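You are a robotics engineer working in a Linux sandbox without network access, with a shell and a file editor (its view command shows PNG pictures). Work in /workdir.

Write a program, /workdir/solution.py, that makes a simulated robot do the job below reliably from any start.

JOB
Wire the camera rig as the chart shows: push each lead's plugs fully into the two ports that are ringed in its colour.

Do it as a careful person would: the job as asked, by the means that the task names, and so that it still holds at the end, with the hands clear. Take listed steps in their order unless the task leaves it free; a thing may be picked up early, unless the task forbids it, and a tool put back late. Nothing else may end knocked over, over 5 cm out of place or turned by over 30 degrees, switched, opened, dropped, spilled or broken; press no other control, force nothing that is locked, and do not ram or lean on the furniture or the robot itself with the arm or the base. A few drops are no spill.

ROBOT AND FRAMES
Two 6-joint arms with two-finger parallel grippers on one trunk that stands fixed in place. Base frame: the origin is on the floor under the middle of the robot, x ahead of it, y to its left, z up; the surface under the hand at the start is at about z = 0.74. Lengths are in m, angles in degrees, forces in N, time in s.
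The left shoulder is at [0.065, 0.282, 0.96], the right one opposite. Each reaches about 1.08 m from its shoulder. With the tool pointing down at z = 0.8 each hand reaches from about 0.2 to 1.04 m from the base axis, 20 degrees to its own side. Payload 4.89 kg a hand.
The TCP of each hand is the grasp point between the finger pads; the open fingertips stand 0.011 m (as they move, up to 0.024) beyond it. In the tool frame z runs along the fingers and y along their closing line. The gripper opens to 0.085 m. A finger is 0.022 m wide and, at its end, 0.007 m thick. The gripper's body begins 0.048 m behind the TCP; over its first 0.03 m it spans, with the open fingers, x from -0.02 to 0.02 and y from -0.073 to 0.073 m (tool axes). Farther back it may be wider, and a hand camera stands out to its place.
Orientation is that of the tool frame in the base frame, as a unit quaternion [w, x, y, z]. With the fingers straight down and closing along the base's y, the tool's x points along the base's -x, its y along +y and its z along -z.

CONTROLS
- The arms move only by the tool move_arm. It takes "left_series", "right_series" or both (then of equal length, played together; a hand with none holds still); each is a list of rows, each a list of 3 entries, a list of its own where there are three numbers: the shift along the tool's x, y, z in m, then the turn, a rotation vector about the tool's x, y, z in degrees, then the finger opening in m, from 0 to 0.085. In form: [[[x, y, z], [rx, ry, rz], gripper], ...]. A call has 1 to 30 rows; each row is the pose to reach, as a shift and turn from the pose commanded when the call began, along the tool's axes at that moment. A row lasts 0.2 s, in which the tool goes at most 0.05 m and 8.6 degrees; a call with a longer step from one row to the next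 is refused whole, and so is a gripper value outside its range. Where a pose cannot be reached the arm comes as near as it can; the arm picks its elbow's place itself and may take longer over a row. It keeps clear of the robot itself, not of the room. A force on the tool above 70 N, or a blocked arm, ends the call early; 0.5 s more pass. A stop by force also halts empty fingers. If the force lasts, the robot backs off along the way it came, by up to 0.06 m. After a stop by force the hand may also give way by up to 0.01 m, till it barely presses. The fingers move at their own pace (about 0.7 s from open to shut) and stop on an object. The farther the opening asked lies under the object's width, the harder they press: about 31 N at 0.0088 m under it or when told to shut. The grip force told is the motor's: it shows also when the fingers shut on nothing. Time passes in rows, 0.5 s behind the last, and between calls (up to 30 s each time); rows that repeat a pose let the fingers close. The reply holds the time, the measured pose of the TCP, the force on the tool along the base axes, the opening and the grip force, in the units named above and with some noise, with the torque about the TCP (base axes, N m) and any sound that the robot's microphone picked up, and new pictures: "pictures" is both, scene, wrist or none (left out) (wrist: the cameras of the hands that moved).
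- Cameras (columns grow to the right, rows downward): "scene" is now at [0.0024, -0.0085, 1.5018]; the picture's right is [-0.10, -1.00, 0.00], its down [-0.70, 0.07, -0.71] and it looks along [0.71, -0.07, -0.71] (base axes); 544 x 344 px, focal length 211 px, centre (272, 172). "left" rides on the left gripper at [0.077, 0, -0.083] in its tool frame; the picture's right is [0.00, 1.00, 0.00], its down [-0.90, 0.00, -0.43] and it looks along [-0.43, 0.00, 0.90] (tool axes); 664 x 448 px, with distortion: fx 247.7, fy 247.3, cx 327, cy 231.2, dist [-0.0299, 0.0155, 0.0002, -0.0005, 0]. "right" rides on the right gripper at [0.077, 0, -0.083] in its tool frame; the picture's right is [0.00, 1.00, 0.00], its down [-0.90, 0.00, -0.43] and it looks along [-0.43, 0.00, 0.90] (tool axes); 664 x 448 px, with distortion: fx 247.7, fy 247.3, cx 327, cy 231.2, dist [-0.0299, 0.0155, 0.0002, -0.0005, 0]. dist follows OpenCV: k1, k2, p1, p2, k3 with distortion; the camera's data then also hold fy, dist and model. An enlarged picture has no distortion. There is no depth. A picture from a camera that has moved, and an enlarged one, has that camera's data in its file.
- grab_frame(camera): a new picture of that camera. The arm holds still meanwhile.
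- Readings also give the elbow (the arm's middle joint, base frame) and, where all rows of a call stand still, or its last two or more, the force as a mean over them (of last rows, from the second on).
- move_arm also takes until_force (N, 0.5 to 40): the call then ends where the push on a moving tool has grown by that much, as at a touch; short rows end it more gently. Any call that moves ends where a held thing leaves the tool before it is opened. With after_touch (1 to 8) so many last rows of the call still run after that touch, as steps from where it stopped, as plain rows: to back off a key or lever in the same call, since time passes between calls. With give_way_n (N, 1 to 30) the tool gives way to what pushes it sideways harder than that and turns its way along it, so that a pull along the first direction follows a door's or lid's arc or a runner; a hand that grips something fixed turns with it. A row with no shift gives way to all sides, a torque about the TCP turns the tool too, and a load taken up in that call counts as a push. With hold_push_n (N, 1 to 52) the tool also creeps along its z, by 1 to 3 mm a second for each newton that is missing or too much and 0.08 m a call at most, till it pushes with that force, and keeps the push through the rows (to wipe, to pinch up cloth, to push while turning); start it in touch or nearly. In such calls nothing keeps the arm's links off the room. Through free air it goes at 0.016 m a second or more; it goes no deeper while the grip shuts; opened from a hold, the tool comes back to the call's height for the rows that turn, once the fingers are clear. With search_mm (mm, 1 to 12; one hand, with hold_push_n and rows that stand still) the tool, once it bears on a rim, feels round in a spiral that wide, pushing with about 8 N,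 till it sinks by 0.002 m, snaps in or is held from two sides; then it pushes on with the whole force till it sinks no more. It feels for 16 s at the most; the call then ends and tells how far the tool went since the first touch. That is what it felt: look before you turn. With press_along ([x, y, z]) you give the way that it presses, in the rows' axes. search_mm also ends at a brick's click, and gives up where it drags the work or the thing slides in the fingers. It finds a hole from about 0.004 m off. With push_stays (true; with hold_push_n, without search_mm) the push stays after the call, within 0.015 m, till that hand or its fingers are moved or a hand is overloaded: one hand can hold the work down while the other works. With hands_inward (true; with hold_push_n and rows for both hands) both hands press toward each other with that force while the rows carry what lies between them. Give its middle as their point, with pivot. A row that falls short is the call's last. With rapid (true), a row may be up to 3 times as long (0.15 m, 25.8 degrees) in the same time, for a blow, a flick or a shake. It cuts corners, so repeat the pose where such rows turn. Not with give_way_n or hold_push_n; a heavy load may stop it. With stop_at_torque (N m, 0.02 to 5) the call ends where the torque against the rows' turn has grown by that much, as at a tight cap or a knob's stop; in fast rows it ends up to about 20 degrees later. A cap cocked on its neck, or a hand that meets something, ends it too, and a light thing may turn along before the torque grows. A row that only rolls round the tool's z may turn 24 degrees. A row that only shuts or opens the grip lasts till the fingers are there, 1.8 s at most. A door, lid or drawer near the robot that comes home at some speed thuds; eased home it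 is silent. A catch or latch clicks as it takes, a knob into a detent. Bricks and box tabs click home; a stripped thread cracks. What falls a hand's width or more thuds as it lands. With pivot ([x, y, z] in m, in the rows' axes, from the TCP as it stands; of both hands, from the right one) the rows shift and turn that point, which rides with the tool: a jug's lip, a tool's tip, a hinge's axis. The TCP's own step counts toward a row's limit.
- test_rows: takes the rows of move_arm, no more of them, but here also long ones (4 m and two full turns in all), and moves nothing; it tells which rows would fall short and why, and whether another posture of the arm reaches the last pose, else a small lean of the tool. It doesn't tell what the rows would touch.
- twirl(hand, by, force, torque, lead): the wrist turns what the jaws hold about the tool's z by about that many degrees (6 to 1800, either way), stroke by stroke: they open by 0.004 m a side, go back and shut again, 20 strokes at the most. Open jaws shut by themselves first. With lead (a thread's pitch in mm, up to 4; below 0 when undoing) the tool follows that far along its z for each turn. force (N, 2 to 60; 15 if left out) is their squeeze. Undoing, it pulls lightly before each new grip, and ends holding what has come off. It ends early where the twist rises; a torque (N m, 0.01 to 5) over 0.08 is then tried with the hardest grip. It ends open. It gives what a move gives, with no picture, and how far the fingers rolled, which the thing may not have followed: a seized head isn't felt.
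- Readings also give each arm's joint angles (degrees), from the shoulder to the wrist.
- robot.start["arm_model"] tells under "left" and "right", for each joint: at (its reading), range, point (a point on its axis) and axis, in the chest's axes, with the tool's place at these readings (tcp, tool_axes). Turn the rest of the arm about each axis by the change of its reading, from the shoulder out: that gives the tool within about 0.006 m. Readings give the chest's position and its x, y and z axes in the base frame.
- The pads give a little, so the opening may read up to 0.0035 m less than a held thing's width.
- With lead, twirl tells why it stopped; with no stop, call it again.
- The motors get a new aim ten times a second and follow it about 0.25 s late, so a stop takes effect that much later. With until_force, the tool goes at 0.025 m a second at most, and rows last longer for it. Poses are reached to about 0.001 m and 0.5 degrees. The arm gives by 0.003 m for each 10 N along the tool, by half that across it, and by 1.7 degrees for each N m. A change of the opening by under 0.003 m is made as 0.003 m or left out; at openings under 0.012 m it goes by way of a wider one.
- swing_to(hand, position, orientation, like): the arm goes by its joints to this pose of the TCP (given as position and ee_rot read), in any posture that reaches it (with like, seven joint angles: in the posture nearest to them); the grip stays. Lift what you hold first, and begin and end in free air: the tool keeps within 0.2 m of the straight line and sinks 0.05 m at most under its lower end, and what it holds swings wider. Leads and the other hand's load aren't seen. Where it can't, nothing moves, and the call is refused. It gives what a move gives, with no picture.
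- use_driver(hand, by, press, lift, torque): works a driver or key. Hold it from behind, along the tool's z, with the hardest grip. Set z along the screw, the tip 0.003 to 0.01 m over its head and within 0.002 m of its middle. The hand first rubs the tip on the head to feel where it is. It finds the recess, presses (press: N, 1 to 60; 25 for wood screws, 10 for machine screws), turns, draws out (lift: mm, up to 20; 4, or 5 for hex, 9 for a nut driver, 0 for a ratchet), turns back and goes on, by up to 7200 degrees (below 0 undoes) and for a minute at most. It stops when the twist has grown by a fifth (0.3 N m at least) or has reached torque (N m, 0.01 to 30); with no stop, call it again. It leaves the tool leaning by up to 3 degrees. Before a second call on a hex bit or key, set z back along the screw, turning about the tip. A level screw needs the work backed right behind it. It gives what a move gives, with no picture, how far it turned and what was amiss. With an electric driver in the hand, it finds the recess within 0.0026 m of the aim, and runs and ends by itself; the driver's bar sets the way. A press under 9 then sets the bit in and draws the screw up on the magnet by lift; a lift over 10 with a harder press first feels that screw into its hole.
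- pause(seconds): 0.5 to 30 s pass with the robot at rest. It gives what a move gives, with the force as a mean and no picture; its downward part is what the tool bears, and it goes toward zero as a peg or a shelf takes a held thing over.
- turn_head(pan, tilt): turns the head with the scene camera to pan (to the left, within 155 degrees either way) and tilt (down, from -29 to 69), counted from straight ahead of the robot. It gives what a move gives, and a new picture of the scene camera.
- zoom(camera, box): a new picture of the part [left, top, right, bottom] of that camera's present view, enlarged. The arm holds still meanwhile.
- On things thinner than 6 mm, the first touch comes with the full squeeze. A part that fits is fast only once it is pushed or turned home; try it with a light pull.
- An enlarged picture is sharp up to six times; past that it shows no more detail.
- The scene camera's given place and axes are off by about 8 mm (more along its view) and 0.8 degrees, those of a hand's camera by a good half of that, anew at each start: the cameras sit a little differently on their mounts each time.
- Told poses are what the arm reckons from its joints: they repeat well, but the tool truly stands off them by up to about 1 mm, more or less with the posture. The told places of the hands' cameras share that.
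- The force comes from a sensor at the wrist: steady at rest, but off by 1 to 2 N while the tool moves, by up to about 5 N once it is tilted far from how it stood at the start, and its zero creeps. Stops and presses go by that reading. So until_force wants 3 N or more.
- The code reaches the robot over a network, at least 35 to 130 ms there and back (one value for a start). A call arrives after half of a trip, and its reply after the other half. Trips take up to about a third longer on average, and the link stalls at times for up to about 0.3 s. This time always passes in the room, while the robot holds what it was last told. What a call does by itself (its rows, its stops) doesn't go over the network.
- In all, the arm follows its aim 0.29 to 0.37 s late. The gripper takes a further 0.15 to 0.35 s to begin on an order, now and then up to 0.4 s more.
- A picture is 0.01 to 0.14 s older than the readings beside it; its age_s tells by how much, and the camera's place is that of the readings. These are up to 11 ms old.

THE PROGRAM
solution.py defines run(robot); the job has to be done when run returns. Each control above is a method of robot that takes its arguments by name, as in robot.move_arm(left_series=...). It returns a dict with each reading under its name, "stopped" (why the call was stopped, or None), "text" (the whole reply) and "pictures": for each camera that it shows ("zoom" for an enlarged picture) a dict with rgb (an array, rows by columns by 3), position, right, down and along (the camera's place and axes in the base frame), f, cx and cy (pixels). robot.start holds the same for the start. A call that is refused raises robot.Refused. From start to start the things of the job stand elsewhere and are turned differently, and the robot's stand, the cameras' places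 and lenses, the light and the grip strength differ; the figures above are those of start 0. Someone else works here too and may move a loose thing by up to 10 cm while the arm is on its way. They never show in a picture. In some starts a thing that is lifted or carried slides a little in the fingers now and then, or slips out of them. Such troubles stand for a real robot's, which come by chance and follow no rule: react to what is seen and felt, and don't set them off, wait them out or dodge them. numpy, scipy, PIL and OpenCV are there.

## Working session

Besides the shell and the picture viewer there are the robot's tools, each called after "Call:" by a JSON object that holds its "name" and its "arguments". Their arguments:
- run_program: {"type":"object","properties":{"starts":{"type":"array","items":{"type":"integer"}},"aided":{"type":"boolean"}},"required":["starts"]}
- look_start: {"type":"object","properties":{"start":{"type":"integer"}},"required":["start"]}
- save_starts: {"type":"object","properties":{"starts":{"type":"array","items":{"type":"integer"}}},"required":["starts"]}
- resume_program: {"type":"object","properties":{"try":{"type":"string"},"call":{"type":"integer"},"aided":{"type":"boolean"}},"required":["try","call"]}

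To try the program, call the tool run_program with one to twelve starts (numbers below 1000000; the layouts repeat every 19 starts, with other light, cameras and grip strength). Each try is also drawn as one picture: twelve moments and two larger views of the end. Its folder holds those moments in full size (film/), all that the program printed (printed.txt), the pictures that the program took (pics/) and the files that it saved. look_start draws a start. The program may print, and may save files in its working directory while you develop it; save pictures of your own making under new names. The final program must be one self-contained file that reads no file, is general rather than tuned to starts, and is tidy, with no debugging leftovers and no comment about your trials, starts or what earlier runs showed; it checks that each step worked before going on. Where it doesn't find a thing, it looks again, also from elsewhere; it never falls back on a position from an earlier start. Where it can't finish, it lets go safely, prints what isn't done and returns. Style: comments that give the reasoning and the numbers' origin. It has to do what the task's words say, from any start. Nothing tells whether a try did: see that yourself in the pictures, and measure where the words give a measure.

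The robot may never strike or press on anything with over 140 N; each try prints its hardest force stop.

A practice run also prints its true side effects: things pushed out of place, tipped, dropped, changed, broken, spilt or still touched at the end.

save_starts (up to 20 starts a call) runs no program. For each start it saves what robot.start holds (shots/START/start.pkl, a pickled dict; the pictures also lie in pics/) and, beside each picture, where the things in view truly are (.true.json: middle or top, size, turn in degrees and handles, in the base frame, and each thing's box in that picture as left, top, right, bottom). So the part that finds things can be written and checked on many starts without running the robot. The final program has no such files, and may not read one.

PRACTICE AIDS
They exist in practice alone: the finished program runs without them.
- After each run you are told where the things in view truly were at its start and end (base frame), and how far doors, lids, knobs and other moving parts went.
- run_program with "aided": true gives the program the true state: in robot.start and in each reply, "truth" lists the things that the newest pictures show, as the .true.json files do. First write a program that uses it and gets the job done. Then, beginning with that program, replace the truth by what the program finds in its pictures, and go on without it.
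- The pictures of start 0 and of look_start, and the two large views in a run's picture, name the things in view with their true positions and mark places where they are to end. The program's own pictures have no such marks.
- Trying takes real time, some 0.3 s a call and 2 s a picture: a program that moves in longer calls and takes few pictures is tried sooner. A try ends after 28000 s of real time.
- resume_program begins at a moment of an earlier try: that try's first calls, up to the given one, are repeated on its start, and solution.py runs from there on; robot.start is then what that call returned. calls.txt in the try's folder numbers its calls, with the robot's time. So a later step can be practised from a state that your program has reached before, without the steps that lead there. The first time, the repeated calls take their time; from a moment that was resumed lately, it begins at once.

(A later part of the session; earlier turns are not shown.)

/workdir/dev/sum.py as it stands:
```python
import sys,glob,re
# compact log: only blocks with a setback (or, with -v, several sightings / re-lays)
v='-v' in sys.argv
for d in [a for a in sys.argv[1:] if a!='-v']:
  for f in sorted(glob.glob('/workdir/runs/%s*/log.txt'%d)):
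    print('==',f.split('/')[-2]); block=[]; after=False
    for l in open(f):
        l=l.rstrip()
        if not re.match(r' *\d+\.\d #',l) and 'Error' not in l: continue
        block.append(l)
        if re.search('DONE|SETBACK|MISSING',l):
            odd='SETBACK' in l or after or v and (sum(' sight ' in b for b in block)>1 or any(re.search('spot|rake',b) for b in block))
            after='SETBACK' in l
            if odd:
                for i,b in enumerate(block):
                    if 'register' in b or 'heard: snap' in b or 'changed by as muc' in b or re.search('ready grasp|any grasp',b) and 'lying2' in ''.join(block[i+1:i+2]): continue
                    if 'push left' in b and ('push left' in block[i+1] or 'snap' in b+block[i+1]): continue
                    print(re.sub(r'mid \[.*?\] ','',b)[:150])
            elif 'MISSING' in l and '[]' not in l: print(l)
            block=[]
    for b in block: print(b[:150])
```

Call:
{"name": "run_program", "arguments": {"starts": [2000,2001,2002,2003,2004,2005,2006,2007,2008,2009,2010,2011]}}

```text
start 2000: the program ran to its end; ended at 537 s after 395 calls; force stops 0; side effects: none; picture: runs/022_start2000/film.png
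truly, at the start (base frame, m): blue lead middle [0.759, 0.471, 0.746]; blue plug middle [0.64, 0.483, 0.75], turned -86.0 degrees; blue plug middle [0.643, 0.443, 0.75], turned -86.0 degrees; yellow lead middle [0.765, 0.39, 0.746]; yellow plug middle [0.644, 0.401, 0.75], turned -86.0 degrees; yellow plug middle [0.647, 0.361, 0.75], turned -86.0 degrees; purple lead middle [0.772, 0.308, 0.746]; purple plug middle [0.653, 0.319, 0.75], turned -86.0 degrees; purple plug middle [0.656, 0.279, 0.75], turned -86.0 degrees; red lead middle [0.782, -0.194, 0.746]; red plug middle [0.665, -0.17, 0.75], turned -92.0 degrees; red plug middle [0.663, -0.21, 0.75], turned -92.0 degrees; orange lead middle [0.778, -0.276, 0.746]; orange plug middle [0.659, -0.252, 0.75], turned -92.0 degrees; orange plug middle [0.658, -0.292, 0.75], turned -92.0 degrees; green lead middle [0.775, -0.359, 0.746]
truly, at the end (base frame, m): blue lead middle [0.778, 0.193, 0.865]; blue plug middle [0.703, 0.165, 0.795], turned 90.0 degrees; blue plug middle [0.816, 0.191, 0.807], turned -89.0 degrees; yellow lead middle [0.754, 0.151, 0.862]; yellow plug middle [0.703, 0.077, 0.792], turned -161.0 degrees; yellow plug middle [0.817, 0.147, 0.804], turned -89.0 degrees; purple lead middle [0.774, 0.104, 0.854]; purple plug middle [0.703, -0.011, 0.794], turned -159.0 degrees; purple plug middle [0.817, 0.087, 0.812], turned -86.0 degrees; red lead middle [0.807, -0.063, 0.855]; red plug middle [0.817, 0.023, 0.8], turned -89.0 degrees; red plug middle [0.704, -0.055, 0.794], turned -17.0 degrees; orange lead middle [0.762, -0.058, 0.819]; orange plug middle [0.817, -0.037, 0.804], turned -89.0 degrees; orange plug middle [0.703, 0.033, 0.792], turned -25.0 degrees; green lead middle [0.773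, 0.008, 0.812]
ALL HOME

start 2001: the program ran to its end; ended at 590 s after 415 calls; force stops 0; side effects: none; picture: runs/022_start2001/film.png
truly, at the start (base frame, m): blue lead middle [0.677, 0.501, 0.746]; blue plug middle [0.56, 0.523, 0.75], turned -91.0 degrees; blue plug middle [0.559, 0.483, 0.75], turned -91.0 degrees; yellow lead middle [0.676, 0.42, 0.746]; yellow plug middle [0.556, 0.441, 0.75], turned -91.0 degrees; yellow plug middle [0.556, 0.401, 0.75], turned -91.0 degrees; purple lead middle [0.675, 0.338, 0.746]; purple plug middle [0.558, 0.359, 0.75], turned -91.0 degrees; purple plug middle [0.557, 0.319, 0.75], turned -91.0 degrees; red lead middle [0.652, -0.145, 0.746]; red plug middle [0.534, -0.124, 0.75], turned -91.0 degrees; red plug middle [0.534, -0.164, 0.75], turned -91.0 degrees; orange lead middle [0.651, -0.227, 0.746]; orange plug middle [0.531, -0.206, 0.75], turned -91.0 degrees; orange plug middle [0.53, -0.246, 0.75], turned -91.0 degrees; green lead middle [0.649, -0.31, 0.746]
truly, at the end (base frame, m): blue lead middle [0.658, 0.259, 0.9]; blue plug middle [0.6, 0.21, 0.795], turned -90.0 degrees; blue plug middle [0.714, 0.235, 0.807], turned -90.0 degrees; yellow lead middle [0.651, 0.141, 0.9]; yellow plug middle [0.599, 0.122, 0.792], turned -160.0 degrees; yellow plug middle [0.713, 0.191, 0.804], turned -87.0 degrees; purple lead middle [0.653, 0.101, 0.904]; purple plug middle [0.598, 0.035, 0.795], turned -159.0 degrees; purple plug middle [0.713, 0.131, 0.812], turned -89.0 degrees; red lead middle [0.698, -0.019, 0.854]; red plug middle [0.712, 0.067, 0.8], turned -92.0 degrees; red plug middle [0.596, -0.01, 0.794], turned -23.0 degrees; orange lead middle [0.63, 0.008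, 0.849]; orange plug middle [0.711, 0.007, 0.804], turned -91.0 degrees; orange plug middle [0.598, 0.078, 0.792], turned -31.0 degrees; green lead middle [0.622, 0.042, 0.825]
ALL HOME

start 2002: the program ran to its end; ended at 778 s after 569 calls; force stops 0; side effects: none; picture: runs/022_start2002/film.png
truly, at the start (base frame, m): blue lead middle [0.756, 0.375, 0.746]; blue plug middle [0.639, 0.394, 0.75], turned -90.0 degrees; blue plug middle [0.639, 0.355, 0.75], turned -90.0 degrees; yellow lead middle [0.757, 0.293, 0.746]; yellow plug middle [0.637, 0.312, 0.75], turned -90.0 degrees; yellow plug middle [0.637, 0.272, 0.75], turned -90.0 degrees; purple lead middle [0.757, 0.211, 0.746]; purple plug middle [0.639, 0.23, 0.75], turned -90.0 degrees; purple plug middle [0.639, 0.19, 0.75], turned -90.0 degrees; red lead middle [0.763, -0.288, 0.746]; red plug middle [0.644, -0.273, 0.75], turned -88.0 degrees; red plug middle [0.646, -0.313, 0.75], turned -88.0 degrees; orange lead middle [0.766, -0.37, 0.746]; orange plug middle [0.645, -0.355, 0.75], turned -88.0 degrees; orange plug middle [0.647, -0.395, 0.75], turned -88.0 degrees; green lead middle [0.769, -0.452, 0.746]
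truly, at the end (base frame, m): blue lead middle [0.74, 0.111, 0.9]; blue plug middle [0.683, 0.065, 0.795], turned -92.0 degrees; blue plug middle [0.798, 0.087, 0.807], turned -91.0 degrees; yellow lead middle [0.725, 0.035, 0.894]; yellow plug middle [0.68, -0.023, 0.792], turned -165.0 degrees; yellow plug middle [0.796, 0.043, 0.804], turned -90.0 degrees; purple lead middle [0.719, -0.039, 0.892]; purple plug middle [0.676, -0.111, 0.795], turned -165.0 degrees; purple plug middle [0.794, -0.018, 0.812], turned -91.0 degrees; red lead middle [0.773, -0.179, 0.835]; red plug middle [0.792, -0.082, 0.8], turned -92.0 degrees; red plug middle [0.675, -0.155, 0.794], turned -125.0 degrees; orange lead middle [0.713, -0.144, 0.838]; orange plug middle [0.789, -0.141, 0.804], turned -94.0 degrees; orange plug middle [0.678, -0.067, 0.792], turned -35.0 degrees; green lead middle [0.715, -0.113, 0.822]
the hub's orange plug: the fingers shut to 0 mm, which is not the plug's size
the hub's red plug: the plug and its ring could not be made out
the hub's red plug: the plug and its ring could not be made out
the hub's red plug: the plug and its ring could not be made out
ALL HOME

start 2003: the program ran to its end; ended at 615 s after 444 calls; force stops 0; side effects: none; picture: runs/022_start2003/film.png
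truly, at the start (base frame, m): blue lead middle [0.792, 0.47, 0.746]; blue plug middle [0.674, 0.485, 0.75], turned -87.0 degrees; blue plug middle [0.676, 0.445, 0.75], turned -87.0 degrees; yellow lead middle [0.796, 0.389, 0.746]; yellow plug middle [0.675, 0.403, 0.75], turned -87.0 degrees; yellow plug middle [0.677, 0.363, 0.75], turned -87.0 degrees; purple lead middle [0.8, 0.307, 0.746]; purple plug middle [0.681, 0.321, 0.75], turned -87.0 degrees; purple plug middle [0.683, 0.281, 0.75], turned -87.0 degrees; red lead middle [0.812, -0.184, 0.746]; red plug middle [0.694, -0.171, 0.75], turned -87.0 degrees; red plug middle [0.696, -0.211, 0.75], turned -87.0 degrees; orange lead middle [0.817, -0.266, 0.746]; orange plug middle [0.696, -0.253, 0.75], turned -87.0 degrees; orange plug middle [0.699, -0.293, 0.75], turned -87.0 degrees; green lead middle [0.822, -0.348, 0.746]
truly, at the end (base frame, m): blue lead middle [0.85, 0.173, 0.85]; blue plug middle [0.786, 0.173, 0.795], turned 91.0 degrees; blue plug middle [0.9, 0.199, 0.807], turned -89.0 degrees; yellow lead middle [0.848, 0.159, 0.843]; yellow plug middle [0.786, 0.084, 0.792], turned -157.0 degrees; yellow plug middle [0.9, 0.155, 0.804], turned -89.0 degrees; purple lead middle [0.863, 0.111, 0.846]; purple plug middle [0.787, -0.003, 0.794], turned -156.0 degrees; purple plug middle [0.9, 0.095, 0.812], turned -89.0 degrees; red lead middle [0.88, -0.055, 0.807]; red plug middle [0.901, 0.031, 0.8], turned -87.0 degrees; red plug middle [0.787, -0.047, 0.794], turned -36.0 degrees; orange lead middle [0.858, -0.052, 0.824]; orange plug middle [0.901, -0.029, 0.804], turned -92.0 degrees; orange plug middle [0.787, 0.04, 0.792], turned -15.0 degrees; green lead middle [0.857, 0.013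, 0.812]
ALL HOME

start 2004: the program ran to its end; ended at 770 s after 519 calls; force stops 0; side effects: none; picture: runs/022_start2004/film.png
truly, at the start (base frame, m): blue lead middle [0.812, 0.432, 0.746]; blue plug middle [0.694, 0.446, 0.75], turned -87.0 degrees; blue plug middle [0.696, 0.406, 0.75], turned -87.0 degrees; yellow lead middle [0.817, 0.351, 0.746]; yellow plug middle [0.696, 0.364, 0.75], turned -87.0 degrees; yellow plug middle [0.698, 0.324, 0.75], turned -87.0 degrees; purple lead middle [0.821, 0.269, 0.746]; purple plug middle [0.702, 0.282, 0.75], turned -87.0 degrees; purple plug middle [0.705, 0.242, 0.75], turned -87.0 degrees; red lead middle [0.812, -0.257, 0.746]; red plug middle [0.694, -0.236, 0.75], turned -90.0 degrees; red plug middle [0.694, -0.276, 0.75], turned -91.0 degrees; orange lead middle [0.811, -0.339, 0.746]; orange plug middle [0.692, -0.318, 0.75], turned -90.0 degrees; orange plug middle [0.691, -0.358, 0.75], turned -91.0 degrees; green lead middle [0.81, -0.421, 0.746]
truly, at the end (base frame, m): blue lead middle [0.865, 0.146, 0.834]; blue plug middle [0.792, 0.11, 0.795], turned 88.0 degrees; blue plug middle [0.906, 0.132, 0.807], turned -91.0 degrees; yellow lead middle [0.856, 0.11, 0.843]; yellow plug middle [0.788, 0.022, 0.792], turned -166.0 degrees; yellow plug middle [0.905, 0.088, 0.804], turned -89.0 degrees; purple lead middle [0.859, 0.052, 0.842]; purple plug middle [0.785, -0.065, 0.794], turned -122.0 degrees; purple plug middle [0.903, 0.029, 0.812], turned -91.0 degrees; red lead middle [0.885, -0.124, 0.821]; red plug middle [0.9, -0.036, 0.8], turned -89.0 degrees; red plug middle [0.783, -0.109, 0.794], turned -36.0 degrees; orange lead middle [0.85, -0.121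, 0.838]; orange plug middle [0.898, -0.096, 0.804], turned -91.0 degrees; orange plug middle [0.787, -0.022, 0.792], turned -36.0 degrees; green lead middle [0.832, -0.072, 0.819]
ALL HOME

start 2005: the program ran to its end; ended at 595 s after 434 calls; force stops 0; side effects: none; picture: runs/022_start2005/film.png
truly, at the start (base frame, m): blue lead middle [0.7, 0.382, 0.746]; blue plug middle [0.583, 0.4, 0.75], turned -89.0 degrees; blue plug middle [0.583, 0.36, 0.75], turned -89.0 degrees; yellow lead middle [0.702, 0.3, 0.746]; yellow plug middle [0.582, 0.318, 0.75], turned -89.0 degrees; yellow plug middle [0.582, 0.278, 0.75], turned -89.0 degrees; purple lead middle [0.704, 0.218, 0.746]; purple plug middle [0.585, 0.236, 0.75], turned -89.0 degrees; purple plug middle [0.586, 0.196, 0.75], turned -89.0 degrees; red lead middle [0.717, -0.293, 0.746]; red plug middle [0.599, -0.273, 0.75], turned -90.0 degrees; red plug middle [0.599, -0.313, 0.75], turned -90.0 degrees; orange lead middle [0.717, -0.375, 0.746]; orange plug middle [0.597, -0.355, 0.75], turned -90.0 degrees; orange plug middle [0.597, -0.395, 0.75], turned -90.0 degrees; green lead middle [0.717, -0.457, 0.746]
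truly, at the end (base frame, m): blue lead middle [0.753, 0.021, 0.896]; blue plug middle [0.691, 0.048, 0.795], turned -91.0 degrees; blue plug middle [0.805, 0.072, 0.807], turned -91.0 degrees; yellow lead middle [0.748, -0.014, 0.906]; yellow plug middle [0.69, -0.04, 0.792], turned -166.0 degrees; yellow plug middle [0.805, 0.028, 0.804], turned -90.0 degrees; purple lead middle [0.744, -0.041, 0.894]; purple plug middle [0.689, -0.128, 0.795], turned -161.0 degrees; purple plug middle [0.804, -0.032, 0.812], turned -87.0 degrees; red lead middle [0.789, -0.182, 0.853]; red plug middle [0.803, -0.096, 0.8], turned -93.0 degrees; red plug middle [0.687, -0.172, 0.794], turned -21.0 degrees; orange lead middle [0.731, -0.155, 0.846]; orange plug middle [0.802, -0.156, 0.804], turned -91.0 degrees; orange plug middle [0.689, -0.084, 0.792], turned -19.0 degrees; green lead middle [0.759, -0.115, 0.813]
ALL HOME

start 2006: the program ran to its end; ended at 635 s after 429 calls; force stops 0; side effects: none; picture: runs/022_start2006/film.png
truly, at the start (base frame, m): blue lead middle [0.749, 0.365, 0.746]; blue plug middle [0.632, 0.383, 0.75], turned -89.0 degrees; blue plug middle [0.632, 0.343, 0.75], turned -89.0 degrees; yellow lead middle [0.751, 0.284, 0.746]; yellow plug middle [0.631, 0.301, 0.75], turned -89.0 degrees; yellow plug middle [0.632, 0.261, 0.75], turned -89.0 degrees; purple lead middle [0.753, 0.202, 0.746]; purple plug middle [0.635, 0.219, 0.75], turned -89.0 degrees; purple plug middle [0.636, 0.179, 0.75], turned -89.0 degrees; red lead middle [0.778, -0.299, 0.746]; red plug middle [0.66, -0.28, 0.75], turned -90.0 degrees; red plug middle [0.661, -0.32, 0.75], turned -90.0 degrees; orange lead middle [0.778, -0.381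, 0.746]; orange plug middle [0.658, -0.362, 0.75], turned -90.0 degrees; orange plug middle [0.659, -0.402, 0.75], turned -90.0 degrees; green lead middle [0.778, -0.464, 0.746]
truly, at the end (base frame, m): blue lead middle [0.741, 0.013, 0.854]; blue plug middle [0.68, 0.052, 0.795], turned -84.0 degrees; blue plug middle [0.791, 0.09, 0.807], turned -83.0 degrees; yellow lead middle [0.749, -0.055, 0.861]; yellow plug middle [0.69, -0.036, 0.792], turned -100.0 degrees; yellow plug middle [0.795, 0.046, 0.804], turned -79.0 degrees; purple lead middle [0.747, -0.016, 0.839]; purple plug middle [0.7, -0.123, 0.794], turned -161.0 degrees; purple plug middle [0.802, -0.013, 0.812], turned -84.0 degrees; red lead middle [0.807, -0.164, 0.852]; red plug middle [0.809, -0.077, 0.8], turned -85.0 degrees; red plug middle [0.705, -0.167, 0.794], turned -13.0 degrees; orange lead middle [0.762, -0.163, 0.811]; orange plug middle [0.816, -0.136, 0.804], turned -86.0 degrees; orange plug middle [0.695, -0.08, 0.792], turned -19.0 degrees; green lead middle [0.761, -0.111, 0.807]
ALL HOME

start 2007: the program ran to its end; ended at 603 s after 451 calls; force stops 0; side effects: none; picture: runs/022_start2007/film.png
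truly, at the start (base frame, m): blue lead middle [0.759, 0.515, 0.746]; blue plug middle [0.641, 0.531, 0.75], turned -88.0 degrees; blue plug middle [0.642, 0.491, 0.75], turned -88.0 degrees; yellow lead middle [0.762, 0.433, 0.746]; yellow plug middle [0.642, 0.449, 0.75], turned -88.0 degrees; yellow plug middle [0.643, 0.409, 0.75], turned -88.0 degrees; purple lead middle [0.765, 0.351, 0.746]; purple plug middle [0.647, 0.367, 0.75], turned -88.0 degrees; purple plug middle [0.648, 0.327, 0.75], turned -88.0 degrees; red lead middle [0.759, -0.143, 0.746]; red plug middle [0.641, -0.13, 0.75], turned -87.0 degrees; red plug middle [0.643, -0.17, 0.75], turned -87.0 degrees; orange lead middle [0.764, -0.225, 0.746]; orange plug middle [0.643, -0.212, 0.75], turned -87.0 degrees; orange plug middle [0.646, -0.252, 0.75], turned -87.0 degrees; green lead middle [0.769, -0.307, 0.746]
truly, at the end (base frame, m): blue lead middle [0.816, 0.215, 0.851]; blue plug middle [0.756, 0.22, 0.795], turned 87.0 degrees; blue plug middle [0.871, 0.241, 0.807], turned -91.0 degrees; yellow lead middle [0.817, 0.204, 0.841]; yellow plug middle [0.753, 0.132, 0.792], turned -175.0 degrees; yellow plug middle [0.87, 0.198, 0.804], turned -92.0 degrees; purple lead middle [0.828, 0.155, 0.846]; purple plug middle [0.75, 0.045, 0.794], turned -161.0 degrees; purple plug middle [0.867, 0.138, 0.812], turned -91.0 degrees; red lead middle [0.841, -0.013, 0.813]; red plug middle [0.865, 0.073, 0.8], turned -92.0 degrees; red plug middle [0.748, 0.0, 0.794], turned -36.0 degrees; orange lead middle [0.819, -0.009, 0.831]; orange plug middle [0.862, 0.014, 0.804], turned -90.0 degrees; orange plug middle [0.751, 0.088, 0.792], turned -35.0 degrees; green lead middle [0.821, 0.059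, 0.811]
ALL HOME

start 2008: the program ran to its end; ended at 559 s after 389 calls; force stops 0; side effects: none; picture: runs/022_start2008/film.png
truly, at the start (base frame, m): blue lead middle [0.713, 0.371, 0.746]; blue plug middle [0.596, 0.394, 0.75], turned -91.0 degrees; blue plug middle [0.596, 0.354, 0.75], turned -91.0 degrees; yellow lead middle [0.712, 0.29, 0.746]; yellow plug middle [0.592, 0.312, 0.75], turned -91.0 degrees; yellow plug middle [0.591, 0.272, 0.75], turned -91.0 degrees; purple lead middle [0.71, 0.208, 0.746]; purple plug middle [0.593, 0.23, 0.75], turned -91.0 degrees; purple plug middle [0.592, 0.19, 0.75], turned -91.0 degrees; red lead middle [0.71, -0.295, 0.746]; red plug middle [0.593, -0.273, 0.75], turned -91.0 degrees; red plug middle [0.592, -0.313, 0.75], turned -91.0 degrees; orange lead middle [0.709, -0.377, 0.746]; orange plug middle [0.589, -0.355, 0.75], turned -91.0 degrees; orange plug middle [0.588, -0.395, 0.75], turned -91.0 degrees; green lead middle [0.707, -0.459, 0.746]
truly, at the end (base frame, m): blue lead middle [0.703, 0.102, 0.902]; blue plug middle [0.647, 0.058, 0.795], turned -91.0 degrees; blue plug middle [0.762, 0.082, 0.807], turned -91.0 degrees; yellow lead middle [0.693, -0.009, 0.898]; yellow plug middle [0.645, -0.029, 0.792], turned -162.0 degrees; yellow plug middle [0.761, 0.038, 0.804], turned -89.0 degrees; purple lead middle [0.693, -0.046, 0.901]; purple plug middle [0.643, -0.117, 0.794], turned -163.0 degrees; purple plug middle [0.759, -0.022, 0.812], turned -91.0 degrees; red lead middle [0.745, -0.171, 0.852]; red plug middle [0.758, -0.086, 0.8], turned -92.0 degrees; red plug middle [0.642, -0.161, 0.794], turned -14.0 degrees; orange lead middle [0.69,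 -0.142, 0.846]; orange plug middle [0.756, -0.146, 0.804], turned -94.0 degrees; orange plug middle [0.644, -0.074, 0.792], turned -25.0 degrees; green lead middle [0.685, -0.098, 0.878]
ALL HOME

start 2009: the program ran to its end; ended at 597 s after 422 calls; force stops 0; side effects: none; picture: runs/022_start2009/film.png
truly, at the start (base frame, m): blue lead middle [0.704, 0.41, 0.746]; blue plug middle [0.586, 0.424, 0.75], turned -87.0 degrees; blue plug middle [0.588, 0.384, 0.75], turned -87.0 degrees; yellow lead middle [0.708, 0.328, 0.746]; yellow plug middle [0.588, 0.342, 0.75], turned -87.0 degrees; yellow plug middle [0.59, 0.302, 0.75], turned -87.0 degrees; purple lead middle [0.713, 0.246, 0.746]; purple plug middle [0.594, 0.26, 0.75], turned -87.0 degrees; purple plug middle [0.596, 0.22, 0.75], turned -87.0 degrees; red lead middle [0.717, -0.243, 0.746]; red plug middle [0.599, -0.223, 0.75], turned -90.0 degrees; red plug middle [0.599, -0.263, 0.75], turned -90.0 degrees; orange lead middle [0.717, -0.325, 0.746]; orange plug middle [0.597, -0.305, 0.75], turned -90.0 degrees; orange plug middle [0.597, -0.345, 0.75], turned -90.0 degrees; green lead middle [0.717, -0.407, 0.746]
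truly, at the end (base frame, m): blue lead middle [0.691, 0.156, 0.896]; blue plug middle [0.633, 0.105, 0.795], turned -93.0 degrees; blue plug middle [0.748, 0.125, 0.807], turned -93.0 degrees; yellow lead middle [0.678, 0.035, 0.898]; yellow plug middle [0.629, 0.017, 0.792], turned -162.0 degrees; yellow plug middle [0.746, 0.081, 0.804], turned -91.0 degrees; purple lead middle [0.679, -0.003, 0.902]; purple plug middle [0.624, -0.07, 0.794], turned -163.0 degrees; purple plug middle [0.743, 0.021, 0.812], turned -92.0 degrees; red lead middle [0.724, -0.127, 0.858]; red plug middle [0.74, -0.043, 0.8], turned -94.0 degrees; red plug middle [0.622, -0.115, 0.794], turned -24.0 degrees; orange lead middle [0.68, -0.122, 0.825]; orange plug middle [0.737, -0.103, 0.804], turned -94.0 degrees; orange plug middle [0.626, -0.027, 0.792], turned -22.0 degrees; green lead middle [0.694, -0.055, 0.808]
ALL HOME

start 2010: the program ran to its end; ended at 619 s after 435 calls; force stops 0; side effects: none; picture: runs/022_start2010/film.png
truly, at the start (base frame, m): blue lead middle [0.749, 0.478, 0.746]; blue plug middle [0.632, 0.496, 0.75], turned -89.0 degrees; blue plug middle [0.632, 0.457, 0.75], turned -89.0 degrees; yellow lead middle [0.751, 0.396, 0.746]; yellow plug middle [0.63, 0.414, 0.75], turned -89.0 degrees; yellow plug middle [0.631, 0.374, 0.75], turned -89.0 degrees; purple lead middle [0.752, 0.314, 0.746]; purple plug middle [0.634, 0.332, 0.75], turned -89.0 degrees; purple plug middle [0.634, 0.292, 0.75], turned -89.0 degrees; red lead middle [0.767, -0.185, 0.746]; red plug middle [0.648, -0.172, 0.75], turned -86.0 degrees; red plug middle [0.65, -0.212, 0.75], turned -87.0 degrees; orange lead middle [0.772, -0.266, 0.746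]; orange plug middle [0.651, -0.254, 0.75], turned -86.0 degrees; orange plug middle [0.653, -0.294, 0.75], turned -87.0 degrees; green lead middle [0.776, -0.349, 0.746]
truly, at the end (base frame, m): blue lead middle [0.738, 0.225, 0.895]; blue plug middle [0.681, 0.17, 0.795], turned -91.0 degrees; blue plug middle [0.795, 0.196, 0.807], turned -89.0 degrees; yellow lead middle [0.729, 0.103, 0.897]; yellow plug middle [0.681, 0.082, 0.792], turned -167.0 degrees; yellow plug middle [0.795, 0.151, 0.804], turned -87.0 degrees; purple lead middle [0.73, 0.065, 0.901]; purple plug middle [0.68, -0.005, 0.794], turned -165.0 degrees; purple plug middle [0.795, 0.091, 0.812], turned -89.0 degrees; red lead middle [0.782, -0.058, 0.858]; red plug middle [0.794, 0.027, 0.8], turned -91.0 degrees; red plug middle [0.68, -0.05, 0.794], turned -19.0 degrees; orange lead middle [0.737, -0.055, 0.826]; orange plug middle [0.794, -0.033, 0.804], turned -93.0 degrees; orange plug middle [0.681, 0.038, 0.792], turned -15.0 degrees; green lead middle [0.723, -0.008, 0.818]
ALL HOME

start 2011: the program ran to its end; ended at 556 s after 402 calls; force stops 0; side effects: none; picture: runs/022_start2011/film.png
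truly, at the start (base frame, m): blue lead middle [0.701, 0.429, 0.746]; blue plug middle [0.583, 0.442, 0.75], turned -87.0 degrees; blue plug middle [0.585, 0.402, 0.75], turned -87.0 degrees; yellow lead middle [0.706, 0.347, 0.746]; yellow plug middle [0.585, 0.36, 0.75], turned -87.0 degrees; yellow plug middle [0.587, 0.32, 0.75], turned -87.0 degrees; purple lead middle [0.71, 0.265, 0.746]; purple plug middle [0.592, 0.278, 0.75], turned -87.0 degrees; purple plug middle [0.594, 0.239, 0.75], turned -87.0 degrees; red lead middle [0.707, -0.249, 0.746]; red plug middle [0.589, -0.232, 0.75], turned -89.0 degrees; red plug middle [0.59, -0.272, 0.75], turned -89.0 degrees; orange lead middle [0.709, -0.331, 0.746]; orange plug middle [0.588, -0.314, 0.75], turned -89.0 degrees; orange plug middle [0.589, -0.354, 0.75], turned -89.0 degrees; green lead middle [0.71, -0.413, 0.746]
truly, at the end (base frame, m): blue lead middle [0.703, 0.155, 0.898]; blue plug middle [0.65, 0.1, 0.795], turned -87.0 degrees; blue plug middle [0.762, 0.133, 0.807], turned -86.0 degrees; yellow lead middle [0.703, 0.035, 0.898]; yellow plug middle [0.655, 0.013, 0.792], turned -152.0 degrees; yellow plug middle [0.764, 0.089, 0.804], turned -87.0 degrees; purple lead middle [0.707, -0.004, 0.902]; purple plug middle [0.66, -0.075, 0.794], turned -155.0 degrees; purple plug middle [0.768, 0.029, 0.812], turned -87.0 degrees; red lead middle [0.766, -0.122, 0.854]; red plug middle [0.772, -0.035, 0.8], turned -86.0 degrees; red plug middle [0.663, -0.119, 0.794], turned -12.0 degrees; orange lead middle [0.705, -0.1, 0.847]; orange plug middle [0.775, -0.095, 0.804], turned -88.0 degrees; orange plug middle [0.657, -0.031, 0.792], turned -24.0 degrees; green lead middle [0.729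, -0.054, 0.812]
ALL HOME
```

```bash
cd /workdir && python3 dev/sum.py 022 | cut -c1-170 | head -150
```

```text
== 022_start2000
== 022_start2001
== 022_start2002
 435.0 #318 lying orange right rig [  42. -302.] tail 39 pitch -0 roll 0 share 1.00
 437.4 #320 lying2 orange rig [  43. -303.] tail 39 pitch -1 roll 0 share 1.00
 437.4 #320 any grasp (0, 14, np.float64(0.0)) least depth 0.00
 437.4 #320 spot rig [ -80. -180.] tail 14 pitch -0 roll 0 15
 442.4 #323 descent short -2.8 miss [-0.4 -0.4 -2.8] z 4.2 [1.2 1.  1.8]
 451.7 #328 put down short 1.7
 456.0 #333 lying orange right rig [ -78. -181.] tail -3 pitch -3 roll 0 share 0.97
 458.4 #335 lying2 orange rig [ -78. -181.] tail -1 pitch -0 roll 0 share 0.98
 458.4 #335 ready grasp tilt 50 back 20.0 spare 5.1 depth 0.00
 464.2 #339 descent short 3.5 miss [0.2 0.5 3.5] z 5.9 [-0.5  0.6 -1.4]
 469.4 #343 SETBACK the hub's orange plug the fingers shut to 0 mm, which is not the plug's size
 471.5 #346 lying orange right rig [  91. -197.] tail -157 pitch -51 roll 0 share 0.00
 471.5 #347 lying orange right rig [ -77. -182.] tail 0 pitch 3 roll 0 share 0.99
 473.8 #349 lying2 orange rig [ -78. -181.] tail -2 pitch -1 roll 0 share 0.98
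 473.8 #349 any grasp (0, 14, np.float64(0.0)) least depth 0.00
 473.8 #349 spot rig [ -80. -140.] tail 8 pitch -0 roll 0 0
 478.9 #352 descent short -2.5 miss [-0.1  0.6 -2.5] z 0.3 [-0.6  0.1  1.4]
 486.6 #357 put down short 3.1
 491.4 #362 lying orange right rig [ -24. -108.] tail 11 pitch 35 roll 6 share 0.10
 491.4 #363 lying orange right rig [ -78. -143.] tail 9 pitch 0 roll 1 share 0.99
 493.8 #365 lying2 orange rig [ -79. -141.] tail 3 pitch -10 roll 1 share 0.93
 493.8 #365 any grasp (-40, 8, np.float64(0.0)) least depth 0.00
 493.8 #365 spot rig [ -80. -180.] tail 14 pitch -0 roll 0 15
 499.2 #368 descent short -3.6 miss [-0.3  0.5 -3.6] z 0.0 [-0.5  0.7  3. ]
 506.9 #373 put down short 1.3
 511.6 #378 lying orange right rig [  52. -217.] tail 36 pitch 48 roll 1 share 0.17
 511.6 #379 lying orange right rig [ -78. -181.] tail 5 pitch -7 roll 0 share 0.94
 513.9 #381 lying2 orange rig [ -79. -181.] tail 9 pitch -0 roll 0 share 1.00
 513.9 #381 any grasp (0, 14, np.float64(0.0)) least depth 0.00
 513.9 #381 spot rig [ -80. -100.] tail 0 pitch -0 roll 0 0
 518.9 #384 descent short -2.1 miss [ 1.  -0.3 -2.1] z 0.7 [0.2 0.7 0.6]
 527.1 #389 put down short 2.1
 531.8 #394 lying orange right rig [ -87. -103.] tail -1 pitch 14 roll 5 share 0.95
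 534.3 #396 lying2 orange rig [ -86. -102.] tail -17 pitch -5 roll 0 share 0.97
 534.3 #396 ready grasp tilt 50 back 18.0 spare 3.1 depth 0.00
 539.3 #399 descent short -3.9 miss [-0.2  0.9 -3.9] z 0.5 [-0.7  0.4 -1.9]
 549.2 #407 sight ('orange', 'hub') share 0.52 moved in hand [-0.6 -0.6  0.6] [-0.   1.1 -0. ] y -0.6 spare 3.0
 551.3 #410 sight ('orange', 'hub') share 1.36 moved in hand [-0.5 -0.5  0.6] [-0.   1.3  0. ] y -0.5 spare 3.0
 565.2 #420 DONE ('orange', 'hub')
 611.5 #452 lying red right rig [  27. -235.] tail 32 pitch -5 roll 0 share 1.00
 613.9 #454 lying2 red rig [  26. -235.] tail 32 pitch -5 roll 0 share 0.98
 613.9 #454 ready grasp tilt 40 back 21.0 spare 4.9 depth 0.00
 618.6 #457 descent short -1.9 miss [ 0.7  0.  -1.9] z 4.5 [-0.1  0.7  1.3]
 628.3 #465 sight ('red', 'hub') share 0.20 moved in hand [ 1.5 -0.6 -0.8] [-0.   4.7 -0. ] y -0.6 spare 4.2
 630.1 #468 sight ('red', 'hub') share 0.43 moved in hand [ 1.9 -0.5 -0.8] [-0.  5.  0.] y -0.5 spare 4.2
 632.1 #471 sight ('red', 'hub') share 0.82 moved in hand [ 2.3 -0.5 -0.8] [0.  6.2 0. ] y -0.5 spare 4.1
 632.1 #471 SETBACK the hub's red plug the plug and its ring could not be made out
 638.3 #473 put down short -0.6
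 645.7 #479 lying red right rig [  29. -226.] tail 59 pitch -13 roll 1 share 1.00
 648.7 #481 lying2 red rig [  28. -227.] tail 58 pitch -7 roll 0 share 0.98
 648.7 #481 ready grasp tilt 50 back 20.0 spare 5.1 depth 0.00
 653.4 #484 descent short -3.2 miss [-0.2  0.2 -3.2] z 4.7 [0.7 1.4 1.2]
 664.1 #492 sight ('red', 'hub') share 0.08 moved in hand [ 0.4 -0.6 -1.3] [-0.   0.3 -0. ] y -0.6 spare 3.7
 666.0 #495 sight ('red', 'hub') share 0.54 moved in hand [ 0.3 -0.5 -1.3] [-0.   0.1 -0. ] y -0.5 spare 3.8
 668.1 #498 sight ('red', 'hub') share 0.53 moved in hand [-0.  -0.6 -1.2] [ 0.   0.1 -0. ] y -0.6 spare 3.9
 668.1 #498 SETBACK the hub's red plug the plug and its ring could not be made out
 674.7 #500 put down short -0.4
 682.1 #506 lying red right rig [  28. -220.] tail 72 pitch -13 roll 1 share 0.99
 685.4 #508 lying2 red rig [  27. -221.] tail 70 pitch -9 roll 0 share 0.98
 685.4 #508 ready grasp tilt 50 back 20.0 spare 5.1 depth 0.00
 691.3 #511 descent short -3.0 miss [ 0.2  0.5 -3. ] z 5.5 [0.8 1.7 1.7]
 701.6 #519 sight ('red', 'hub') share 0.16 moved in hand [ 0.8 -0.6 -1.8] [-0.   2.2  0. ] y -0.6 spare 3.4
 703.4 #522 sight ('red', 'hub') share 0.57 moved in hand [ 0.7 -0.5 -1.6] [0.  1.8 0. ] y -0.5 spare 3.6
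 705.5 #525 sight ('red', 'hub') share 0.60 moved in hand [ 0.9 -0.6 -1.6] [-0.   2.6 -0. ] y -0.6 spare 3.4
 705.5 #525 SETBACK the hub's red plug the plug and its ring could not be made out
 712.5 #527 put down short 6.7
 720.3 #533 lying red right rig [  30. -217.] tail 80 pitch -20 roll 9 share 0.97
 723.9 #535 lying2 red rig [  27. -220.] tail 76 pitch -9 roll 0 share 0.96
 723.9 #535 ready grasp tilt 50 back 20.0 spare 5.1 depth 0.00
 733.1 #538 descent short -3.2 miss [-0.  -0.  -3.2] z 5.8 [0.1 0.7 1.7]
 743.3 #546 sight ('red', 'hub') share 0.36 moved in hand [ 0.3 -0.5 -1.8] [-0.   1.6  0. ] y -0.5 spare 2.7
 745.2 #549 sight ('red', 'hub') share 0.95 moved in hand [ 0.1 -0.5 -1.6] [ 0.   0.9 -0. ] y -0.5 spare 3.0
 758.1 #558 DONE ('red', 'hub')
== 022_start2003
== 022_start2004
== 022_start2005
== 022_start2006
== 022_start2007
== 022_start2008
== 022_start2009
== 022_start2010
== 022_start2011
```

```bash
cd /workdir && for d in runs/022_*; do echo $d $(grep -c "standing" $d/log.txt) $(grep -c " sight " $d/log.txt) $(grep -c " spot " $d/log.txt) $(grep -c "rake" $d/log.txt) $(grep -c DONE $d/log.txt); grep standing $d/log.txt | tail -12 | sed 's/.*standing//' | awk '{printf "%s%s %s %s | ", substr($1,3,3), substr($2,2,1), $4, $6}'; echo; done
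```

```text
runs/022_start2000 18 13 1 0 12
bluh 0.2 2.15 | redh -0.0 2.38 | greh 0.2 2.01 | gred -0.5 1.95 | redd 0.2 2.12 | blud -0.1 1.84 | orah 0.1 2.40 | purh 0.1 2.33 | yeld -0.3 1.95 | orad 0.3 2.02 | yelh 0.0 2.25 | purd 0.4 1.82 | 
runs/022_start2001 19 14 2 0 12
gred 1.1 1.78 | bluh -0.2 2.18 | blud 0.2 2.34 | yelh 0.0 2.22 | orad 0.1 1.91 | yeld -0.2 1.97 | purd 0.0 2.09 | orah 0.2 2.21 | purh 0.1 2.35 | redh -0.3 2.06 | redd -0.9 2.10 | gred 0.8 2.70 | 
runs/022_start2002 18 25 6 0 12
yelh 0.0 1.97 | greh 0.4 2.01 | purd -0.4 1.76 | orad -3.4 1.57 | gred 0.3 1.68 | redd -0.5 1.43 | bluh -0.1 2.20 | yeld 0.1 2.08 | purh 0.1 2.02 | redh -0.3 1.36 | blud -0.1 2.21 | orah 0.1 1.91 | 
runs/022_start2003 18 16 4 0 12
gred -0.3 1.93 | orah -0.0 1.86 | redh -0.4 1.81 | purh 0.0 2.03 | yeld 0.1 1.69 | blud 0.1 1.38 | orad -0.3 1.95 | greh 0.2 2.22 | bluh -0.0 2.18 | yelh 0.1 2.17 | purd 0.0 1.44 | redd -0.7 1.41 | 
runs/022_start2004 34 14 6 0 13
greh 0.2 2.45 | redd -0.2 1.66 | gred -0.2 1.73 | redh -0.3 2.34 | blud 0.3 1.57 | bluh 0.2 2.45 | orad -0.1 2.18 | yeld 0.2 1.70 | orah 0.2 2.35 | purh 0.1 2.36 | yelh 0.2 2.31 | purd -0.3 1.57 | 
runs/022_start2005 18 17 3 0 12
orah -0.1 2.11 | yelh -0.1 2.09 | redh -0.2 2.14 | purh 0.5 2.21 | orad 0.3 1.92 | greh 0.2 1.94 | purd 0.2 1.47 | bluh -0.0 2.00 | yeld 0.4 1.93 | blud -0.2 1.81 | redd 0.2 1.90 | gred -0.0 1.77 | 
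runs/022_start2006 18 14 3 0 12
orad 0.2 1.77 | yeld 0.2 1.95 | redh -0.3 2.02 | greh 0.8 2.00 | redd -0.0 1.68 | gred -0.4 1.55 | purh 0.1 2.14 | purd 0.0 2.09 | bluh 0.2 1.98 | yelh 0.2 1.90 | blud 0.1 2.02 | orah 0.2 2.18 | 
runs/022_start2007 18 16 3 0 12
purd 0.3 1.32 | yelh 0.4 1.84 | redh -0.1 2.01 | gred 0.1 1.46 | orah 0.3 1.83 | blud -0.0 1.23 | purh 0.3 1.91 | yeld 0.2 1.33 | redd 0.5 1.51 | greh 0.2 1.93 | bluh 0.5 1.96 | orad 0.3 1.83 | 
runs/022_start2008 18 14 1 0 12
bluh -0.1 2.60 | redh -0.4 2.30 | orah 0.1 2.35 | yeld -0.6 1.87 | purh -0.2 2.40 | greh 0.1 2.43 | blud -0.1 2.30 | redd -0.2 1.90 | orad 0.1 1.99 | yelh -0.1 2.38 | purd -0.3 2.05 | gred -0.1 1.80 | 
runs/022_start2009 18 15 3 0 12
purh 0.2 1.89 | orad -0.1 1.64 | greh 0.1 1.76 | blud -0.1 1.95 | yeld -1.0 1.23 | purd -0.2 1.84 | orah 0.3 1.84 | gred -0.4 1.53 | redd -0.3 1.57 | yelh 0.1 1.81 | bluh -0.2 1.67 | redh -0.5 1.67 | 
runs/022_start2010 18 18 3 0 12
blud -0.2 1.80 | yeld 0.6 1.38 | orah 0.2 1.69 | greh -0.0 1.59 | purd -0.2 1.65 | gred -0.5 1.87 | redh -0.3 1.74 | bluh -0.0 1.58 | orad -0.5 1.71 | purh -0.1 1.87 | yelh -0.0 1.45 | redd -0.4 1.53 | 
runs/022_start2011 18 13 2 0 12
bluh 0.2 2.06 | gred -0.5 1.55 | greh 0.1 2.11 | orah 0.2 2.29 | orad 0.1 1.74 | yelh -0.1 2.34 | yeld -0.0 2.15 | purd 0.0 1.80 | redd 0.1 2.17 | purh -0.0 2.14 | redh -0.2 2.22 | blud -0.0 1.92 | 
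```

```bash
cd /workdir && cat dev/off.py; cat dev/ed.py; ls runs/022_start2002 runs/022_start2002/pics | head -30; sed -n 455,475p runs/022_start2002/calls.txt
```

```text
"""offline helpers: job=load(run,call); view(job,run,num,side)"""
import sys,pickle,time,glob,os,json,zlib,base64
__name__="replay"
src=''.join(open(f).read() for f in sorted(glob.glob('/workdir/src/[a-e]_*.py')))+open('/workdir/dev/hooks.py').read()
exec(compile(src,'src','exec'))
np.set_printoptions(precision=4,suppress=True,linewidth=200)
from PIL import Image
class Fake:
    start=None; Refused=Exception
def rundir(n): return glob.glob("/workdir/runs/%03d_*"%n)[0] if isinstance(n,int) else "/workdir/runs/%03d_start%d"%n
def load(run,n=None):
    d=pickle.load(open(rundir(run)+'/replies.pkl','rb')); n=max(k for k in d['states'] if n is None or k<=n)
    reading=[r for name,kw,r in d['replies'][:n-d.get('base',0)] if 'left_position' in r][-1]
    return restore(Fake(),base64.b64encode(zlib.compress(pickle.dumps(dict(start=d['start'],state=d['states'][n],reading=reading,call=n,gains={c:colour_gains(pic(rundir(run)+'/pics/000_'+c)) for c in('left','right')})))))
def pic(f):
    d=json.load(open(f+'.json')); d['rgb']=np.array(Image.open(f+'.png').convert('RGB')); return d
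def view(job,run,num,side):
    return View(pic(rundir(run)+'/pics/%03d_zoom'%num),side,job.hands[side=='right'].gains,job.hands[side=='right'].mount_error)
def zooms(run):
    """call number -> (picture number, camera)"""
    d=pickle.load(open(rundir(run)+'/replies.pkl','rb')); fs=sorted(int(os.path.basename(f).split('_')[0]) for f in glob.glob(rundir(run)+'/pics/*_zoom.png'))
    cs=[(i+1+d.get('base',0),kw['camera']) for i,(name,kw,r) in enumerate(d['replies']) if name=='zoom']
    return {c:(f,cam) for (c,cam),f in zip(cs,fs[-len(cs):])}
def at(job,run,call):
    f,cam=zooms(run)[call]; return view(job,run,f,cam)
def showclutter(cl,table,pts=None,k=4):
    im=cv2.applyColorMap(np.clip((cl.tops-table)/0.02*255,0,255).astype(np.uint8),cv2.COLORMAP_VIRIDIS); im=cv2.resize(im,None,fx=k,fy=k,interpolation=0)
    if pts is not None:
        for p in pts:
            if p[2]<table+0.012: cv2.circle(im,tuple((((p[:2]-cl.corner)/0.001+.5)*k)[::-1].astype(int)),1,(0,0,255),-1)
    return im
def draw(plug,views,pose,out,size=400,reach=.032):
    k=len(views)-len(plug.last[0])
    for v,(pts,seen,n),g in zip(views,[([],[],[])]*k+plug.last[0],[[]]*k+plug.last[1]):
        im=(v.rgb*255).astype(np.uint8).copy(); im=cv2.resize(im,None,fx=3,fy=3)
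        for part in plug.parts:
            cv2.polylines(im,[cv2.convexHull((v.project(pose.place(part))*3+1).round().astype(np.int32))],True,(255,255,255),1)
        for s,ok in zip(seen,g): cv2.circle(im,tuple((s*3+1).round().astype(int)),2,(0,0,0) if ok else (255,0,0),-1)
        c=v.project(pose.place(-UP*.010))*3; r=int(v.pixels_per_m(pose.p)*reach*3)
        out.append(cv2.resize(cv2.getRectSubPix(im,(2*r,2*r),tuple(c.astype(float))),(size,size),interpolation=cv2.INTER_AREA))
def sheet(out,cols,f='/workdir/dev/m1.png'):
    while len(out)%cols: out.append(out[0]*0)
    cv2.imwrite(f,np.vstack([np.hstack(out[i:i+cols]) for i in range(0,len(out),cols)])[...,::-1])
def reading(run,call):
    d=pickle.load(open(rundir(run)+'/replies.pkl','rb'))
    return [r for name,kw,r in d['replies'][:call-d.get('base',0)] if 'left_position' in r][-1]
def resight(job,R,call,side,colour,out,flat=True,tilt=45,sides=None):
    h=job.hands[side=='right']; plug=job.plugs[colour]; h.read(reading(R,call))
    views=[at(job,R,call)]+[at(job,R,c) for c in (sides or [call-1])]; job.rig.register(views)
    tool=views[0].told@h.mount.inverse()
    held=Grasp(plug,plug.frame(np.zeros(3),np.array([-1.,0,0]),np.array([0,1.,0]) if flat else UP),tilt,0.02).held
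    pose,share=plug.fit_held(views,Fingers(side,tool,h.gap),held); hd=tool.inverse()@pose
    print(call,'share %.2f'%share,'tip in tool',(hd.place(UP*plug.tip)*1000).round(2),'angle %.1f'%np.degrees(np.arctan2(hd.R[2,2],hd.R[0,2])),'spare %.1f'%(spare(hd)*1000))
    draw(plug,views,pose,out); return pose,views
def edit(path,*pairs):
    s=open('/workdir/src/'+path).read()
    for a,b in zip(pairs[::2],pairs[1::2]):
        assert s.count(a)==1,(s.count(a),a)
        s=s.replace(a,b)
    open('/workdir/src/'+path,'w').write(s)
runs/022_start2002:
calls.txt
film
film.png
log.txt
pics
printed.txt
replies.pkl
solution.py

runs/022_start2002/pics:
000_left.json
000_left.png
000_right.json
000_right.png
000_scene.json
000_scene.png
002_zoom.json
002_zoom.png
003_zoom.json
003_zoom.png
005_zoom.json
005_zoom.png
008_zoom.json
008_zoom.png
010_zoom.json
010_zoom.png
013_zoom.json
013_zoom.png
016_zoom.json
455 615.4 s move_arm
456 616.8 s move_arm
457 618.6 s move_arm
458 619.5 s move_arm
459 620.8 s move_arm
460 622.3 s move_arm
461 622.3 s zoom
462 626.1 s move_arm
463 628.3 s move_arm
464 628.4 s zoom
465 628.4 s zoom
466 630.1 s move_arm
467 630.2 s zoom
468 630.3 s zoom
469 632.1 s move_arm
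470 632.1 s zoom
471 632.2 s zoom
472 636.2 s move_arm
473 638.3 s move_arm
474 639.6 s move_arm
475 641.1 s move_arm
```

```bash
cd /workdir && grep -n -A32 "standing" runs/022_start2004/log.txt | sed -n '/^[0-9]*.  *6[0-9][0-9]\./,$p' | grep -v register | cut -c1-150 | tail -60
```

```text
275: 674.1 #467 standing ('green', 'hub') out 0.2 share 2.31 of 4
276: 674.1 #467 standing ('red', 'device') out -0.2 share 1.61 of 4
277: 674.1 #467 standing ('green', 'device') out -0.4 share 1.71 of 4
278: 674.1 #467 standing ('red', 'hub') out -0.3 share 2.39 of 4
279: 674.1 #467 standing ('blue', 'device') out 0.1 share 1.60 of 4
280: 674.1 #467 standing ('blue', 'hub') out 0.1 share 2.32 of 4
281: 674.1 #467 standing ('orange', 'device') out -0.2 share 2.06 of 4
282: 674.1 #467 standing ('yellow', 'device') out 0.2 share 1.78 of 4
283: 674.1 #467 standing ('orange', 'hub') out 0.2 share 2.25 of 4
284: 674.1 #467 standing ('purple', 'hub') out 1.0 share 2.47 of 4
285: 674.1 #467 standing ('yellow', 'hub') out 0.1 share 2.25 of 4
286: 674.1 #467 standing ('purple', 'device') out 1.5 share 1.61 of 4
291: 695.6 #477 standing ('purple', 'hub') out 1.0 share 3.65 of 8
292: 695.6 #477 standing ('purple', 'device') out 0.6 share 3.42 of 8
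297: 711.9 #487 standing ('purple', 'hub') out 1.2 share 2.48 of 4
302: 731.0 #497 standing ('purple', 'hub') out 1.1 share 3.66 of 8
303- 739.1 #500   push left 6.0 off [-0.81 -0.63] F [0. 0. 0.] turn 1.14 
304- 740.5 #501   push left 5.6 off [-0.31 -0.58] F [-0.4  0.6  6. ] turn 0.25 
305- 741.8 #502   push left 4.9 off [-0.11 -0.21] F [-1.6  1.1 10.8] turn 0.30 
306- 743.1 #503   push left 4.7 off [-0.08  0.08] F [-1.8 -0.2 15.7] turn 0.45 
307- 744.5 #504   push left 1.8 off [ 0.19 -0.14] F [-1.5  2.1 17.6] turn 0.25 
308- 745.8 #505   push left -3.4 off [-0.82  0.36] F [-1.   0.3 16.4] turn 0.31 
309- 749.9 #508 DONE ('purple', 'hub')
314: 764.4 #518 standing ('green', 'hub') out 0.2 share 2.45 of 4
315: 764.4 #518 standing ('red', 'device') out -0.2 share 1.66 of 4
316: 764.4 #518 standing ('green', 'device') out -0.2 share 1.73 of 4
317: 764.4 #518 standing ('red', 'hub') out -0.3 share 2.34 of 4
318: 764.4 #518 standing ('blue', 'device') out 0.3 share 1.57 of 4
319: 764.4 #518 standing ('blue', 'hub') out 0.2 share 2.45 of 4
320: 764.4 #518 standing ('orange', 'device') out -0.1 share 2.18 of 4
321: 764.4 #518 standing ('yellow', 'device') out 0.2 share 1.70 of 4
322: 764.4 #518 standing ('orange', 'hub') out 0.2 share 2.35 of 4
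323: 764.4 #518 standing ('purple', 'hub') out 0.1 share 2.36 of 4
324: 764.4 #518 standing ('yellow', 'hub') out 0.2 share 2.31 of 4
325: 764.4 #518 standing ('purple', 'device') out -0.3 share 1.57 of 4
326- 770.0 #519 MISSING []
```

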